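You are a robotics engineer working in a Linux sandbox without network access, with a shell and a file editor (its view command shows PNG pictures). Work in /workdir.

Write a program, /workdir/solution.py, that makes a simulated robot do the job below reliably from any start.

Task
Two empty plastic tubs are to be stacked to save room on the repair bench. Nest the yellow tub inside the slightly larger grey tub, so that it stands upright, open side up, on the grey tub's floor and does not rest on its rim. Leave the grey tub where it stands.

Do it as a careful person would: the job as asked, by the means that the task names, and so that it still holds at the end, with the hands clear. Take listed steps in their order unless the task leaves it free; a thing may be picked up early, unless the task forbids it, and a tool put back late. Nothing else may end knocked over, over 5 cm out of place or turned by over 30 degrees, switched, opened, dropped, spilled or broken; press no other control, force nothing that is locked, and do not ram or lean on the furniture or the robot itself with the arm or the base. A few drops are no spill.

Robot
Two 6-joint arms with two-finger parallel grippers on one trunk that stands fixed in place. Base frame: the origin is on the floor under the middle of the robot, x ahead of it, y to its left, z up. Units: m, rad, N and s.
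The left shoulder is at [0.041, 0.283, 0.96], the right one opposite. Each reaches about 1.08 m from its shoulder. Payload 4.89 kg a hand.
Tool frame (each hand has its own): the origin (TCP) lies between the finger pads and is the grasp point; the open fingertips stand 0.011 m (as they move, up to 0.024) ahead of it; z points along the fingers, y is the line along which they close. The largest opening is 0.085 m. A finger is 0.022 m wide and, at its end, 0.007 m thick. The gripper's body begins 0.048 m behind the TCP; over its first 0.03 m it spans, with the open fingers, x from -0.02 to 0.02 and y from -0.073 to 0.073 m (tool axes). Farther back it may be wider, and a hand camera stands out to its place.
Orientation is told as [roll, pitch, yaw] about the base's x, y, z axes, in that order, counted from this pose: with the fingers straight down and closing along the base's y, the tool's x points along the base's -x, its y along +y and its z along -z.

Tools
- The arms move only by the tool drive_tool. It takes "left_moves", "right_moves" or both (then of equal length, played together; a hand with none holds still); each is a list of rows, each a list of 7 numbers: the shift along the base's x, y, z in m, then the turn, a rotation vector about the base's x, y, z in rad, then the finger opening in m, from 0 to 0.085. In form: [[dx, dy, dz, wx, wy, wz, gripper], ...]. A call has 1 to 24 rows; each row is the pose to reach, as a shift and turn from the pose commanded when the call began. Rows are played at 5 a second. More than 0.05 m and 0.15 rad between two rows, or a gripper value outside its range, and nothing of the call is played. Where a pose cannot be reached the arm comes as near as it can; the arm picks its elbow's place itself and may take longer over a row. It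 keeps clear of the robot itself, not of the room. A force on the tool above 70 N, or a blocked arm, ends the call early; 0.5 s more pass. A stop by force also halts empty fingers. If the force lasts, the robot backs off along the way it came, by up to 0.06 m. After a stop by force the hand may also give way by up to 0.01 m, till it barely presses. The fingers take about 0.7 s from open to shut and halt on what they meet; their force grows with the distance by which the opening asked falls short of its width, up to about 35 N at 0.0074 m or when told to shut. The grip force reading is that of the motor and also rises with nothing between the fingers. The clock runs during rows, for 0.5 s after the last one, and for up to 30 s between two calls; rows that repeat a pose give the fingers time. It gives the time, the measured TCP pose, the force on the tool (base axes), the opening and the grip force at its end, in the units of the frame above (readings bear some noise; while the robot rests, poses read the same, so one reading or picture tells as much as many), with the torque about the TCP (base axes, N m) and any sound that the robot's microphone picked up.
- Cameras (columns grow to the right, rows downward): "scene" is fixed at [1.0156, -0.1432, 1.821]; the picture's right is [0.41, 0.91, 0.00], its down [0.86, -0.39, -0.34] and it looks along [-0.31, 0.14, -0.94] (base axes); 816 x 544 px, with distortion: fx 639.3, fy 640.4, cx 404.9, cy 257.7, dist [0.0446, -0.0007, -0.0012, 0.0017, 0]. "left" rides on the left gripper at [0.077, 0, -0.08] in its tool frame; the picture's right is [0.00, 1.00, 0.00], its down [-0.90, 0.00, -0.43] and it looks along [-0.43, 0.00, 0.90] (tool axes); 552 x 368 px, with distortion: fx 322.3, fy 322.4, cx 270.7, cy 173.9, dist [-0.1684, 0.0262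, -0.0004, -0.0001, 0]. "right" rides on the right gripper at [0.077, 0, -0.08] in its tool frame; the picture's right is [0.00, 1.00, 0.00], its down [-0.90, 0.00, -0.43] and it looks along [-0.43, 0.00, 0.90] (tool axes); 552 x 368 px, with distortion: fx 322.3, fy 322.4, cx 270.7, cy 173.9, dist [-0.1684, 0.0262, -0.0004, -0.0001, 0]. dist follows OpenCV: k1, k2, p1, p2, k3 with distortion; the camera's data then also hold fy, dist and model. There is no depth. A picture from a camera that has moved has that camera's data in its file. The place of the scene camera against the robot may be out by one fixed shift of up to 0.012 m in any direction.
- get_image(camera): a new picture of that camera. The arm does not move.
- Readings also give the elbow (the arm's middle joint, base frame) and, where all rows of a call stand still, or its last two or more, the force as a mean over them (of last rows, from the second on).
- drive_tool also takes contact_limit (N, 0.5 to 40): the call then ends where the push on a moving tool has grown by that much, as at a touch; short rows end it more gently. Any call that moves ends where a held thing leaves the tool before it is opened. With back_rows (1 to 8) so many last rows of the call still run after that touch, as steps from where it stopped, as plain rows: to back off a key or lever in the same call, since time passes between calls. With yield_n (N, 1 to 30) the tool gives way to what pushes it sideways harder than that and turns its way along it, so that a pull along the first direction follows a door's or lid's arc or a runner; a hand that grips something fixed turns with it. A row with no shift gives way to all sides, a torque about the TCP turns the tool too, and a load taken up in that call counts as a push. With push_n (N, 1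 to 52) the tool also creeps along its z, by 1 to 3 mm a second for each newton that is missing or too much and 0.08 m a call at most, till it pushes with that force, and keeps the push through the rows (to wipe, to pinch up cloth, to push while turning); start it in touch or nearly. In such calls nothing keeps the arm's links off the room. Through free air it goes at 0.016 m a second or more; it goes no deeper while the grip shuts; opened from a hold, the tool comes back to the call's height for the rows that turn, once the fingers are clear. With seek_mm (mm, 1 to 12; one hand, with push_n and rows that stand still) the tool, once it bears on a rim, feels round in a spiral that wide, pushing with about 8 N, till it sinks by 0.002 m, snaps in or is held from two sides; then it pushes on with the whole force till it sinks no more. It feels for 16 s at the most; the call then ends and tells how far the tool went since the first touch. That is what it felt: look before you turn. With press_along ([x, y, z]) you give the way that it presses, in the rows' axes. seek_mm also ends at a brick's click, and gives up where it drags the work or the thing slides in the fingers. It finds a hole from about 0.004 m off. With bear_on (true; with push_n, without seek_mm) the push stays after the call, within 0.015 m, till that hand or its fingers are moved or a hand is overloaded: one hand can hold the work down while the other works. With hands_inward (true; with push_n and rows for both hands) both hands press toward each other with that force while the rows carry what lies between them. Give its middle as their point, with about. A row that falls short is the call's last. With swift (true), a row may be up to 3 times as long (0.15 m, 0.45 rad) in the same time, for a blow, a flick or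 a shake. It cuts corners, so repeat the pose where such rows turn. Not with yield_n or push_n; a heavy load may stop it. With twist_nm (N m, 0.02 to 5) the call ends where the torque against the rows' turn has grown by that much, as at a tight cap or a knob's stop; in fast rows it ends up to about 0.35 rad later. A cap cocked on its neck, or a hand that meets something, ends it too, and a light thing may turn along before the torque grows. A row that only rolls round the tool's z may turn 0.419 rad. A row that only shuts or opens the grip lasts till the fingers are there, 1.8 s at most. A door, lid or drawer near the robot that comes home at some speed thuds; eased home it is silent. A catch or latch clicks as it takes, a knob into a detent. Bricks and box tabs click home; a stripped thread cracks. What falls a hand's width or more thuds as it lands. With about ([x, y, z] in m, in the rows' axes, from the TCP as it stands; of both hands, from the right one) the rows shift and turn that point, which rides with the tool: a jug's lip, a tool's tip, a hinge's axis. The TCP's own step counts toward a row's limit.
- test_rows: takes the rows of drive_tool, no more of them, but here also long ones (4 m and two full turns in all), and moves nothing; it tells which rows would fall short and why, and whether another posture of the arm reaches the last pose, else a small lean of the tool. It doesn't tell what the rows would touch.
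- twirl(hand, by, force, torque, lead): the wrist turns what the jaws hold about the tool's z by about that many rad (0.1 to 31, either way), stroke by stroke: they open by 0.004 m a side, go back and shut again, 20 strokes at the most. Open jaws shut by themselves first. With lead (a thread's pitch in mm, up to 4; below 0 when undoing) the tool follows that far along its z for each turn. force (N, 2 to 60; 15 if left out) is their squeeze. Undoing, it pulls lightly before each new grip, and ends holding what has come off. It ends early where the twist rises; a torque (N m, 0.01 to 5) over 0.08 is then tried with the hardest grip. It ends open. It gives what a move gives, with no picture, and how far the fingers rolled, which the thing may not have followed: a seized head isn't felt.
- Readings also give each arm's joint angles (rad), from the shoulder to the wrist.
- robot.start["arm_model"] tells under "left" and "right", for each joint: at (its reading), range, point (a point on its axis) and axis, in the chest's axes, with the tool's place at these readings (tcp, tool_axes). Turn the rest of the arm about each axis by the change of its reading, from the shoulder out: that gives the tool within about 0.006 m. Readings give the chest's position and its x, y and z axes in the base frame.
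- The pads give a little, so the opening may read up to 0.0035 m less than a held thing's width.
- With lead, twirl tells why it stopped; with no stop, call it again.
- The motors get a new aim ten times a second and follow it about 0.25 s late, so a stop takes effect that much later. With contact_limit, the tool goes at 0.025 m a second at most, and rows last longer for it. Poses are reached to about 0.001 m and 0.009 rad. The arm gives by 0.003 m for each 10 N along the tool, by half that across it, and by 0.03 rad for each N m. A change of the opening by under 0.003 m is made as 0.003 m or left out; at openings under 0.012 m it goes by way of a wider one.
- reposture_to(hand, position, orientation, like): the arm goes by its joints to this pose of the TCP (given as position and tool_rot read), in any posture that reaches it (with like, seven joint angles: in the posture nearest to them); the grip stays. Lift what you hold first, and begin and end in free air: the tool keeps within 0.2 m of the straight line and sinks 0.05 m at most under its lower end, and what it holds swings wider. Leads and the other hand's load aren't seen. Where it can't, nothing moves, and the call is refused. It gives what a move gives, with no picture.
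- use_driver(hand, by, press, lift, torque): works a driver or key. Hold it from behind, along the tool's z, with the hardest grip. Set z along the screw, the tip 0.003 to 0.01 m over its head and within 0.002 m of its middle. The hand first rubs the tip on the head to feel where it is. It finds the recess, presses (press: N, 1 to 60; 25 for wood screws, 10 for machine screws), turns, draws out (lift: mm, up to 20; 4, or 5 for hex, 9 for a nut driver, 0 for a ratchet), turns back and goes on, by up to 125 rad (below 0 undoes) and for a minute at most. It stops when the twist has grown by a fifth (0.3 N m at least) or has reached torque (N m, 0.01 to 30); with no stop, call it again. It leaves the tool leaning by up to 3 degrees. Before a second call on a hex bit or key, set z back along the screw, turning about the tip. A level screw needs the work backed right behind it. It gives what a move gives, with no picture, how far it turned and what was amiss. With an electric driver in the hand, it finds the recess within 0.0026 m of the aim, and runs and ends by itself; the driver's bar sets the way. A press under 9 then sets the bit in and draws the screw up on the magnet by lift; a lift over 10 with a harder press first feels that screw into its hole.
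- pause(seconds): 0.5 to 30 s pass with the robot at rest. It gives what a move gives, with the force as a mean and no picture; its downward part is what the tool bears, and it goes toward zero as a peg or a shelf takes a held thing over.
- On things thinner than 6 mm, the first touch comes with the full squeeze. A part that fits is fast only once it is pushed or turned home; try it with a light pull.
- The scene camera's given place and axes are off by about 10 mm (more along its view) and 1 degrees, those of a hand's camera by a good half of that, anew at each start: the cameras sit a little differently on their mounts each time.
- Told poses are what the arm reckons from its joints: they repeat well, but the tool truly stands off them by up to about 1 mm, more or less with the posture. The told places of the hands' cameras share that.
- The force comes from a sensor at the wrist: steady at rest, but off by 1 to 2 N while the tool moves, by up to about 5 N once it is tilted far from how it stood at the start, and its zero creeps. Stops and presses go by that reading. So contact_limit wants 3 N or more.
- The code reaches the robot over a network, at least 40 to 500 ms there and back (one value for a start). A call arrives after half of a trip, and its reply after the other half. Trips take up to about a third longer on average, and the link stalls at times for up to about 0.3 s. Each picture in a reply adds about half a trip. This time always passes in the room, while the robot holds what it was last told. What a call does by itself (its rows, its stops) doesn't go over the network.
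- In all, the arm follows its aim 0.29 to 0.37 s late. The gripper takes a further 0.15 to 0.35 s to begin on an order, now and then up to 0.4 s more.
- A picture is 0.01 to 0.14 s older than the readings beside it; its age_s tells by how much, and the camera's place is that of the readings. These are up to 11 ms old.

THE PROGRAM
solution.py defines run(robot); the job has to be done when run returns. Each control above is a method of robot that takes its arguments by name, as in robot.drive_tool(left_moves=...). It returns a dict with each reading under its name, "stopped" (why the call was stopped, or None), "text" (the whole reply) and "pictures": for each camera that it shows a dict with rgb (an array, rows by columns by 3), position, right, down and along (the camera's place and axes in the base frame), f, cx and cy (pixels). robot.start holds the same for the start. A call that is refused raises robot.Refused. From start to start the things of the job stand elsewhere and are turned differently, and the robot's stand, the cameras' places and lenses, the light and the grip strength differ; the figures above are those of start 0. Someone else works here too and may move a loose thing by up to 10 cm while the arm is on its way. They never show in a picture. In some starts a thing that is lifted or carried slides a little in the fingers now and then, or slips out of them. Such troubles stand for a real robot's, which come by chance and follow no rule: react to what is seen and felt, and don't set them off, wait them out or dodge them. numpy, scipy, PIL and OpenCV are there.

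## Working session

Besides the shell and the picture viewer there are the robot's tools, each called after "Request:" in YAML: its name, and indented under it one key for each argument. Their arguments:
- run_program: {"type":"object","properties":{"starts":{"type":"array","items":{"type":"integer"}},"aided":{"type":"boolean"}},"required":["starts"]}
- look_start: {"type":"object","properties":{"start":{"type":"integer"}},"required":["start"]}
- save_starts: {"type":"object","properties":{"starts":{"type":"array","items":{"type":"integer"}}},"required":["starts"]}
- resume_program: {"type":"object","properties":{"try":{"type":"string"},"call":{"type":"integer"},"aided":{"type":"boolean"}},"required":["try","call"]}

Start 0 reads:
t: 0.0
left_position: [0.5138, 0.2224, 1.0848]
left_tool_rot: [0.004, 0.0, -0.002]
left_force: [0.0, 0.0, 0.0]
left_moment: [0.0, 0.0, 0.0]
left_opening: 0.0851
left_grasp_force: 0.0
left_joint angles: [0.138, -0.026, 0.0, 1.745, 1.719, 1.574, 0.138]
left_elbow: [0.0483, 0.4152, 1.385]
right_position: [0.4968, -0.2596, 1.1789]
right_tool_rot: [0.0, 0.0, 0.0]
right_force: [0.0, 0.0, 0.0]
right_moment: [0.0, 0.0, 0.0]
right_opening: 0.0851
right_grasp_force: 0.1
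right_joint angles: [0.061, -0.105, 0.0, 1.578, 1.473, 1.571, 0.059]
right_elbow: [0.0149, -0.416, 1.3832]
chest position: [-0.0001, -0.0001, 0.96]
chest axes: [[1.0, -0.0004, 0.0], [0.0004, 1.0, 0.0], [0.0, 0.0, 1.0]]
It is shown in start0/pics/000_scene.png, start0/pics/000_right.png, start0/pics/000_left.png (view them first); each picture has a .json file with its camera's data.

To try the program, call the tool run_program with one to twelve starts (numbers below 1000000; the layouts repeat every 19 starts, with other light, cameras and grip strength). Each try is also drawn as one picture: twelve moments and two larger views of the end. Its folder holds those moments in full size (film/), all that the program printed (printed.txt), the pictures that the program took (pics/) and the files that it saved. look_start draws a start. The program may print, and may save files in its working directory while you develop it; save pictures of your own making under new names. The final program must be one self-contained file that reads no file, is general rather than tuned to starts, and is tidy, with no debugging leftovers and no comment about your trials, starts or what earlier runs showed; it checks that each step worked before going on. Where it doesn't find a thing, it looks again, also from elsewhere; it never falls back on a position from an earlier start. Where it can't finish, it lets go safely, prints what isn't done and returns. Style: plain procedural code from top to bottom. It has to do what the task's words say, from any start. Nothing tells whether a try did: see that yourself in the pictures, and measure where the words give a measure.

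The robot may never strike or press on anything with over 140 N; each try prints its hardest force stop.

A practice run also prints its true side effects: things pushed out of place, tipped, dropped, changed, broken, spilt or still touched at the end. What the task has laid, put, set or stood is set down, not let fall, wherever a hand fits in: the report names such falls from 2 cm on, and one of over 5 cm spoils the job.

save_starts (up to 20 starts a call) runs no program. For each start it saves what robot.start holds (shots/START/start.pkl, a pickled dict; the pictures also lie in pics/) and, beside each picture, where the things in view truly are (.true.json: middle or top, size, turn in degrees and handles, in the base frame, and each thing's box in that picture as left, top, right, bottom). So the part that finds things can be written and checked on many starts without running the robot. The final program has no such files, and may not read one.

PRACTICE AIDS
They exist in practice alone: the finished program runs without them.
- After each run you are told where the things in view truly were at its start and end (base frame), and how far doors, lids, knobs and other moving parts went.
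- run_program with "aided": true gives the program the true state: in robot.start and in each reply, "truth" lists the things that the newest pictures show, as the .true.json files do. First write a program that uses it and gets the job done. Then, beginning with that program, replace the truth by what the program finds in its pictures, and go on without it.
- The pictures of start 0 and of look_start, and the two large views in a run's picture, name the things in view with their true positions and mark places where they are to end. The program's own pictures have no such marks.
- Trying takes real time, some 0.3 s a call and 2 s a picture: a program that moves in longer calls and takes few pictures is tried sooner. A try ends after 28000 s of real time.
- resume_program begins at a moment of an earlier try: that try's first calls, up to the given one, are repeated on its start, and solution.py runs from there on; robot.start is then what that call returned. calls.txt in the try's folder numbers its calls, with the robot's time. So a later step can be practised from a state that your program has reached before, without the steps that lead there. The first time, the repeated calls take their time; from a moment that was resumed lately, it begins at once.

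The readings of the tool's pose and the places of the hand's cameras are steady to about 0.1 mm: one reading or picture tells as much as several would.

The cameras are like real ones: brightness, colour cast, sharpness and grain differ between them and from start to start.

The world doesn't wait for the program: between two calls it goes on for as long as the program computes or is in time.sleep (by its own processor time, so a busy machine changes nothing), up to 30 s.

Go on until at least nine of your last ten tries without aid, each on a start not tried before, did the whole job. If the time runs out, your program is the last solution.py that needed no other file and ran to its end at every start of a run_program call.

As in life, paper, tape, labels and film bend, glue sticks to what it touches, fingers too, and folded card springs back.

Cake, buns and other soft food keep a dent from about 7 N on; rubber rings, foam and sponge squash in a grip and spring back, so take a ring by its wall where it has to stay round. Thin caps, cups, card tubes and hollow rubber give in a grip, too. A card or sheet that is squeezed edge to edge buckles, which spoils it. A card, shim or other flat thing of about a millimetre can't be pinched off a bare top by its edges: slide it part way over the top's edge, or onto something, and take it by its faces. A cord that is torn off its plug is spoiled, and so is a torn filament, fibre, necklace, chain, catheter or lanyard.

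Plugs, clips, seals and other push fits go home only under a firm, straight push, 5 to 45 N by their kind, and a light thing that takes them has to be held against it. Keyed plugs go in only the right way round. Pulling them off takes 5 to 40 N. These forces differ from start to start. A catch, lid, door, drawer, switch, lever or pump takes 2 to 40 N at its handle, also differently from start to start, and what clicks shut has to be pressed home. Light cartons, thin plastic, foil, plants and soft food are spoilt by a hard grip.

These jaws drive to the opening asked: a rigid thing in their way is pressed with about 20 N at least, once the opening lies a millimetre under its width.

```bash
cd /workdir; ls -laR . | head -50; cat start0/pics/*.json; nproc; python3 -c "import cv2,scipy,numpy;print(cv2.__version__,scipy.__version__,numpy.__version__)"
```

```text
.:
total 16
drwxr-xr-x  4 agent agent 4096 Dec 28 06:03 .
drwxr-xr-x 22 root  root  4096 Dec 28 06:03 ..
drwxr-xr-x  2 agent agent 4096 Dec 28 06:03 pics
drwxr-xr-x  3 agent agent 4096 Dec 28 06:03 start0

./pics:
total 8
drwxr-xr-x 2 agent agent 4096 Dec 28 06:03 .
drwxr-xr-x 4 agent agent 4096 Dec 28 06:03 ..

./start0:
total 12
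drwxr-xr-x 3 agent agent 4096 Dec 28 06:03 .
drwxr-xr-x 4 agent agent 4096 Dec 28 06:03 ..
drwxr-xr-x 2 agent agent 4096 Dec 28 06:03 pics

./start0/pics:
total 1060
drwxr-xr-x 2 agent agent   4096 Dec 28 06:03 .
drwxr-xr-x 3 agent agent   4096 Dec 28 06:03 ..
-rw-r--r-- 1 agent agent    273 Jan  1  1970 000_left.json
-rw-r--r-- 1 agent agent 225374 Jan  1  1970 000_left.png
-rw-r--r-- 1 agent agent    277 Jan  1  1970 000_right.json
-rw-r--r-- 1 agent agent 258495 Jan  1  1970 000_right.png
-rw-r--r-- 1 agent agent    275 Jan  1  1970 000_scene.json
-rw-r--r-- 1 agent agent 571498 Jan  1  1970 000_scene.png
{"position": [0.4374, 0.2226, 1.1646], "right": [0.0012, 1.0, 0.0035], "down": [0.9024, -0.0026, 0.431], "along": [0.431, 0.0026, -0.9024], "f": 322.3, "cx": 270.7, "cy": 173.9, "fy": 322.4, "dist": [-0.1684, 0.0262, -0.0004, -0.0001, 0], "model": "radial", "age_s": 0.038}{"position": [0.4196, -0.2591, 1.2593], "right": [0.0001, 1.0, -0.0005], "down": [0.9029, 0.0001, 0.4299], "along": [0.4299, -0.0004, -0.9029], "f": 322.3, "cx": 270.7, "cy": 173.9, "fy": 322.4, "dist": [-0.1684, 0.0262, -0.0004, -0.0001, 0], "model": "radial", "age_s": 0.045}{"position": [1.0156, -0.1432, 1.821], "right": [0.4137, 0.9104, 0.0], "down": [0.8551, -0.3885, -0.3434], "along": [-0.3126, 0.142, -0.9392], "f": 639.3, "cx": 404.9, "cy": 257.7, "fy": 640.4, "dist": [0.0446, -0.0007, -0.0012, 0.0017, 0], "model": "radial", "age_s": 0.032}2
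4.12.0 1.16.1 2.3.5
```

View /workdir/start0/pics/000_scene.png

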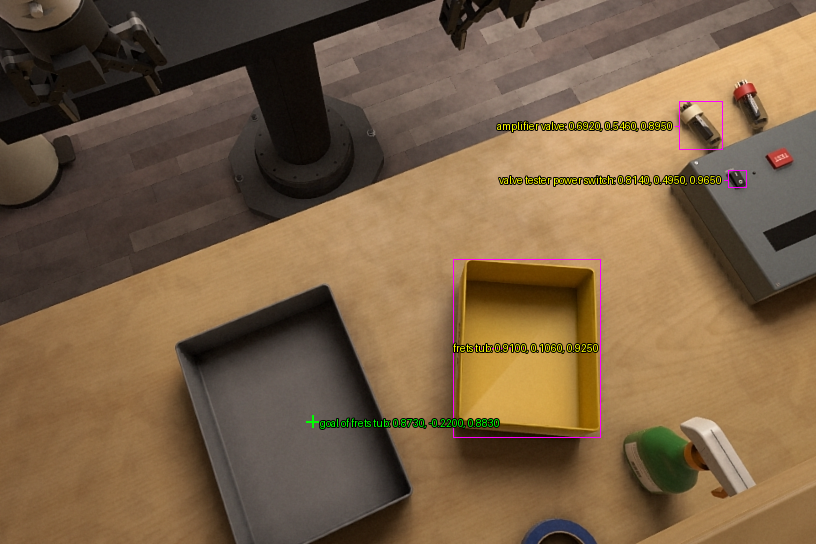

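View /workdir/start0/pics/000_right.png

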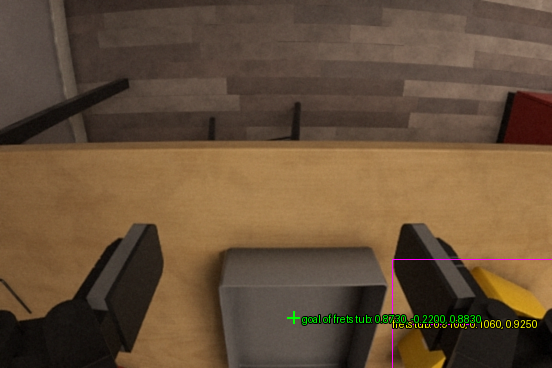

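View /workdir/start0/pics/000_left.png

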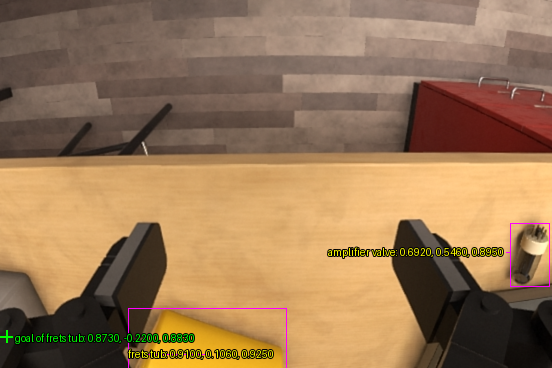

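Request:
save_starts:
  starts: [0,1,2,3,4,5,6,7,8,9,10,11,12,13,14,15,16,17,18]

```text
shots/0: start.pkl, pics/000_scene.true.json, pics/000_right.true.json, pics/000_left.true.json
shots/1: start.pkl, pics/000_scene.true.json, pics/000_right.true.json, pics/000_left.true.json
shots/2: start.pkl, pics/000_scene.true.json, pics/000_right.true.json, pics/000_left.true.json
shots/3: start.pkl, pics/000_scene.true.json, pics/000_right.true.json, pics/000_left.true.json
shots/4: start.pkl, pics/000_scene.true.json, pics/000_right.true.json, pics/000_left.true.json
shots/5: start.pkl, pics/000_scene.true.json, pics/000_right.true.json, pics/000_left.true.json
shots/6: start.pkl, pics/000_scene.true.json, pics/000_right.true.json, pics/000_left.true.json
shots/7: start.pkl, pics/000_scene.true.json, pics/000_right.true.json, pics/000_left.true.json
shots/8: start.pkl, pics/000_scene.true.json, pics/000_right.true.json, pics/000_left.true.json
shots/9: start.pkl, pics/000_scene.true.json, pics/000_right.true.json, pics/000_left.true.json
shots/10: start.pkl, pics/000_scene.true.json, pics/000_right.true.json, pics/000_left.true.json
shots/11: start.pkl, pics/000_scene.true.json, pics/000_right.true.json, pics/000_left.true.json
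shots/12: start.pkl, pics/000_scene.true.json, pics/000_right.true.json, pics/000_left.true.json
shots/13: start.pkl, pics/000_scene.true.json, pics/000_right.true.json, pics/000_left.true.json
shots/14: start.pkl, pics/000_scene.true.json, pics/000_right.true.json, pics/000_left.true.json
shots/15: start.pkl, pics/000_scene.true.json, pics/000_right.true.json, pics/000_left.true.json
shots/16: start.pkl, pics/000_scene.true.json, pics/000_right.true.json, pics/000_left.true.json
shots/17: start.pkl, pics/000_scene.true.json, pics/000_right.true.json, pics/000_left.true.json
shots/18: start.pkl, pics/000_scene.true.json, pics/000_right.true.json, pics/000_left.true.json
```

```bash
cd /workdir; ls shots/0 shots/0/pics; cat shots/0/pics/*.true.json; python3 -c "
import pickle,numpy as np
s=pickle.load(open('shots/0/start.pkl','rb'))
def show(d,p=''):
    for k,v in d.items():
        if isinstance(v,dict): print(p+k+':'); show(v,p+'  ')
        elif isinstance(v,np.ndarray): print(p+k,v.shape,v.dtype, v if v.size<10 else '')
        else: print(p+k,repr(v))
show(s)
"
python3 -c "
import cv2,numpy as np
ims=[cv2.imread(f'shots/{i}/pics/000_scene.png') for i in range(19)]
for i,m in enumerate(ims): cv2.putText(m,str(i),(10,40),0,1.2,(0,0,255),2)
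ims.append(ims[0]*0)
for k in range(5):
    a=ims[4*k:4*k+4]
    cv2.imwrite(f'/tmp/m{k}.png',np.vstack([np.hstack(a[:2]),np.hstack(a[2:])]))
"
```

```text
shots/0:
pics
start.pkl

shots/0/pics:
000_left.json
000_left.png
000_left.true.json
000_right.json
000_right.png
000_right.true.json
000_scene.json
000_scene.png
000_scene.true.json
{"time_s": 0.0, "things": [{"name": "frets tub", "centre": [0.91, 0.106, 0.925], "size": [0.22, 0.18, 0.09], "yaw": -28.0, "tilt": 0, "foot_top_z": [0.88, 0.97], "box": [128, 308, 286, 404]}, {"name": "scrap tape tub", "top": [0.873, -0.22, 0.883], "size": [0.288, 0.208], "yaw": 180.0}, {"name": "amplifier valve", "centre": [0.692, 0.546, 0.895], "size": [0.031, 0.031, 0.086], "yaw": -88.0, "tilt": 90, "foot_top_z": [0.876, 0.914], "box": [510, 223, 549, 286]}, {"name": "valve tester power switch", "centre": [0.814, 0.495, 0.965], "handles": [[0.807, 0.495, 0.968]], "moves": "turns", "axis": [0.0, -1.0, 0.0], "pivot": [0.814, 0.495, 0.964], "now": -7.0, "shut_open": [-7.0, 7.0]}]}{"time_s": 0.0, "things": [{"name": "frets tub", "centre": [0.91, 0.106, 0.925], "size": [0.22, 0.18, 0.09], "yaw": -28.0, "tilt": 0, "foot_top_z": [0.88, 0.97], "box": [392, 259, 552, 394]}, {"name": "scrap tape tub", "top": [0.873, -0.22, 0.883], "size": [0.288, 0.208], "yaw": 180.0}, {"name": "amplifier valve", "centre": [0.692, 0.546, 0.895], "size": [0.031, 0.031, 0.086], "yaw": -88.0, "tilt": 90, "foot_top_z": [0.876, 0.914]}, {"name": "valve tester power switch", "centre": [0.814, 0.495, 0.965], "handles": [[0.807, 0.495, 0.968]], "moves": "turns", "axis": [0.0, -1.0, 0.0], "pivot": [0.814, 0.495, 0.964], "now": -7.0, "shut_open": [-7.0, 7.0]}]}{"time_s": 0.0, "things": [{"name": "frets tub", "centre": [0.91, 0.106, 0.925], "size": [0.22, 0.18, 0.09], "yaw":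 -28.0, "tilt": 0, "foot_top_z": [0.88, 0.97], "box": [453, 259, 600, 437]}, {"name": "scrap tape tub", "top": [0.873, -0.22, 0.883], "size": [0.288, 0.208], "yaw": 180.0}, {"name": "amplifier valve", "centre": [0.692, 0.546, 0.895], "size": [0.031, 0.031, 0.086], "yaw": -88.0, "tilt": 90, "foot_top_z": [0.876, 0.914], "box": [679, 101, 722, 149]}, {"name": "valve tester power switch", "centre": [0.814, 0.495, 0.965], "handles": [[0.807, 0.495, 0.968]], "moves": "turns", "axis": [0.0, -1.0, 0.0], "pivot": [0.814, 0.495, 0.964], "now": -7.0, "shut_open": [-7.0, 7.0], "box": [728, 170, 746, 187]}]}stopped None
text 't: 0.0\nleft_position: [0.5138, 0.2224, 1.0848]\nleft_tool_rot: [0.004, 0.0, -0.002]\nleft_force: [0.0, 0.0, 0.0]\nleft_moment: [0.0, 0.0, 0.0]\nleft_opening: 0.0851\nleft_grasp_force: 0.0\nleft_joint angles: [0.138, -0.026, 0.0, 1.745, 1.719, 1.574, 0.138]\nleft_elbow: [0.0483, 0.4152, 1.385]\nright_position: [0.4968, -0.2596, 1.1789]\nright_tool_rot: [0.0, 0.0, 0.0]\nright_force: [0.0, 0.0, 0.0]\nright_moment: [0.0, 0.0, 0.0]\nright_opening: 0.0851\nright_grasp_force: 0.1\nright_joint angles: [0.061, -0.105, 0.0, 1.578, 1.473, 1.571, 0.059]\nright_elbow: [0.0149, -0.416, 1.3832]\nchest position: [-0.0001, -0.0001, 0.96]\nchest axes: [[1.0, -0.0004, 0.0], [0.0004, 1.0, 0.0], [0.0, 0.0, 1.0]]'
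t 0.0
left_position [0.5138, 0.2224, 1.0848]
left_tool_rot [0.004, 0.0, -0.002]
left_force [0.0, 0.0, 0.0]
left_moment [0.0, 0.0, 0.0]
left_opening 0.0851
left_grasp_force 0.0
left_joint angles [0.138, -0.026, 0.0, 1.745, 1.719, 1.574, 0.138]
left_elbow [0.0483, 0.4152, 1.385]
right_position [0.4968, -0.2596, 1.1789]
right_tool_rot [0.0, 0.0, 0.0]
right_force [0.0, 0.0, 0.0]
right_moment [0.0, 0.0, 0.0]
right_opening 0.0851
right_grasp_force 0.1
right_joint angles [0.061, -0.105, 0.0, 1.578, 1.473, 1.571, 0.059]
right_elbow [0.0149, -0.416, 1.3832]
chest position [-0.0001, -0.0001, 0.96]
chest axes [[1.0, -0.0004, 0.0], [0.0004, 1.0, 0.0], [0.0, 0.0, 1.0]]
pictures:
  scene:
    position (3,) float64 [ 1.0156 -0.1432  1.821 ]
    right (3,) float64 [0.4137 0.9104 0.    ]
    down (3,) float64 [ 0.8551 -0.3885 -0.3434]
    along (3,) float64 [-0.3126  0.142  -0.9392]
    f 639.3
    cx 404.9
    cy 257.7
    fy 640.4
    dist (5,) float64 [ 0.0446 -0.0007 -0.0012  0.0017  0.    ]
    model 'radial'
    age_s 0.032
    rgb (544, 816, 3) uint8 
  right:
    position (3,) float64 [ 0.4196 -0.2591  1.2593]
    right (3,) float64 [ 1.e-04  1.e+00 -5.e-04]
    down (3,) float64 [9.029e-01 1.000e-04 4.299e-01]
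    along (3,) float64 [ 4.299e-01 -4.000e-04 -9.029e-01]
    f 322.3
    cx 270.7
    cy 173.9
    fy 322.4
    dist (5,) float64 [-1.684e-01  2.620e-02 -4.000e-04 -1.000e-04  0.000e+00]
    model 'radial'
    age_s 0.045
    rgb (368, 552, 3) uint8 
  left:
    position (3,) float64 [0.4374 0.2226 1.1646]
    right (3,) float64 [0.0012 1.     0.0035]
    down (3,) float64 [ 0.9024 -0.0026  0.431 ]
    along (3,) float64 [ 0.431   0.0026 -0.9024]
    f 322.3
    cx 270.7
    cy 173.9
    fy 322.4
    dist (5,) float64 [-1.684e-01  2.620e-02 -4.000e-04 -1.000e-04  0.000e+00]
    model 'radial'
    age_s 0.038
    rgb (368, 552, 3) uint8 
arm_model:
  left:
    at [0.13806, -0.0267, 0.0, 1.74568, 1.7195, 1.57394, 0.13718]
    range [[-2.96706, 2.96706], [-1.65806, 1.95477], [0.0, 0.0], [0.03491, 2.86234], [-1.15192, 4.76475], [-2.96706, 2.96706], [-3.05433, 3.05433]]
    point [[0.06, 0.42, 0.0], [0.041, 0.2833, 0.0], [0.041, 0.2833, 0.0], [0.0478, 0.4146, 0.4248], [0.4318, 0.3613, 0.3669], [0.4144, 0.2355, 0.3669], [0.5135, 0.222, 0.267]]
    axis [[0.0, 0.0, -1.0], [0.1376, 0.9905, 0.0], [0.0, 0.0, 0.0], [0.1376, 0.9905, 0.0], [-0.1376, -0.9905, 0.0], [0.9905, -0.1376, 0.0004], [-0.0009, -0.0031, 1.0]]
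    slides [False, False, False, False, False, False, False]
    tcp [0.5136, 0.2225, 0.1249]
    tool_axes [[-1.0, 0.0009, -0.0009], [0.0009, 1.0, 0.0031], [0.0009, 0.0031, -1.0]]
  right:
    at [0.06039, -0.10437, 0.0, 1.57743, 1.47236, 1.57149, 0.06004]
    range [[-2.96706, 2.96706], [-1.65806, 1.95477], [0.0, 0.0], [0.03491, 2.86234], [-1.15192, 4.76475], [-2.96706, 2.96706], [-3.05433, 3.05433]]
    point [[0.06, -0.42, 0.0], [0.0517, -0.2823, 0.0], [0.0517, -0.2823, 0.0], [0.0154, -0.4157, 0.4227], [0.4048, -0.3921, 0.461], [0.3971, -0.2654, 0.461], [0.4969, -0.2594, 0.3609]]
    axis [[0.0, 0.0, 1.0], [-0.0604, 0.9982, 0.0], [0.0, 0.0, 0.0], [-0.0604, 0.9982, 0.0], [0.0604, -0.9982, 0.0], [-0.9982, -0.0604, 0.0005], [-0.0005, -0.0007, -1.0]]
    slides [False, False, False, False, False, False, False]
    tcp [0.4968, -0.2595, 0.2189]
    tool_axes [[-1.0, -0.0004, 0.0005], [-0.0004, 1.0, -0.0007], [-0.0005, -0.0007, -1.0]]
```

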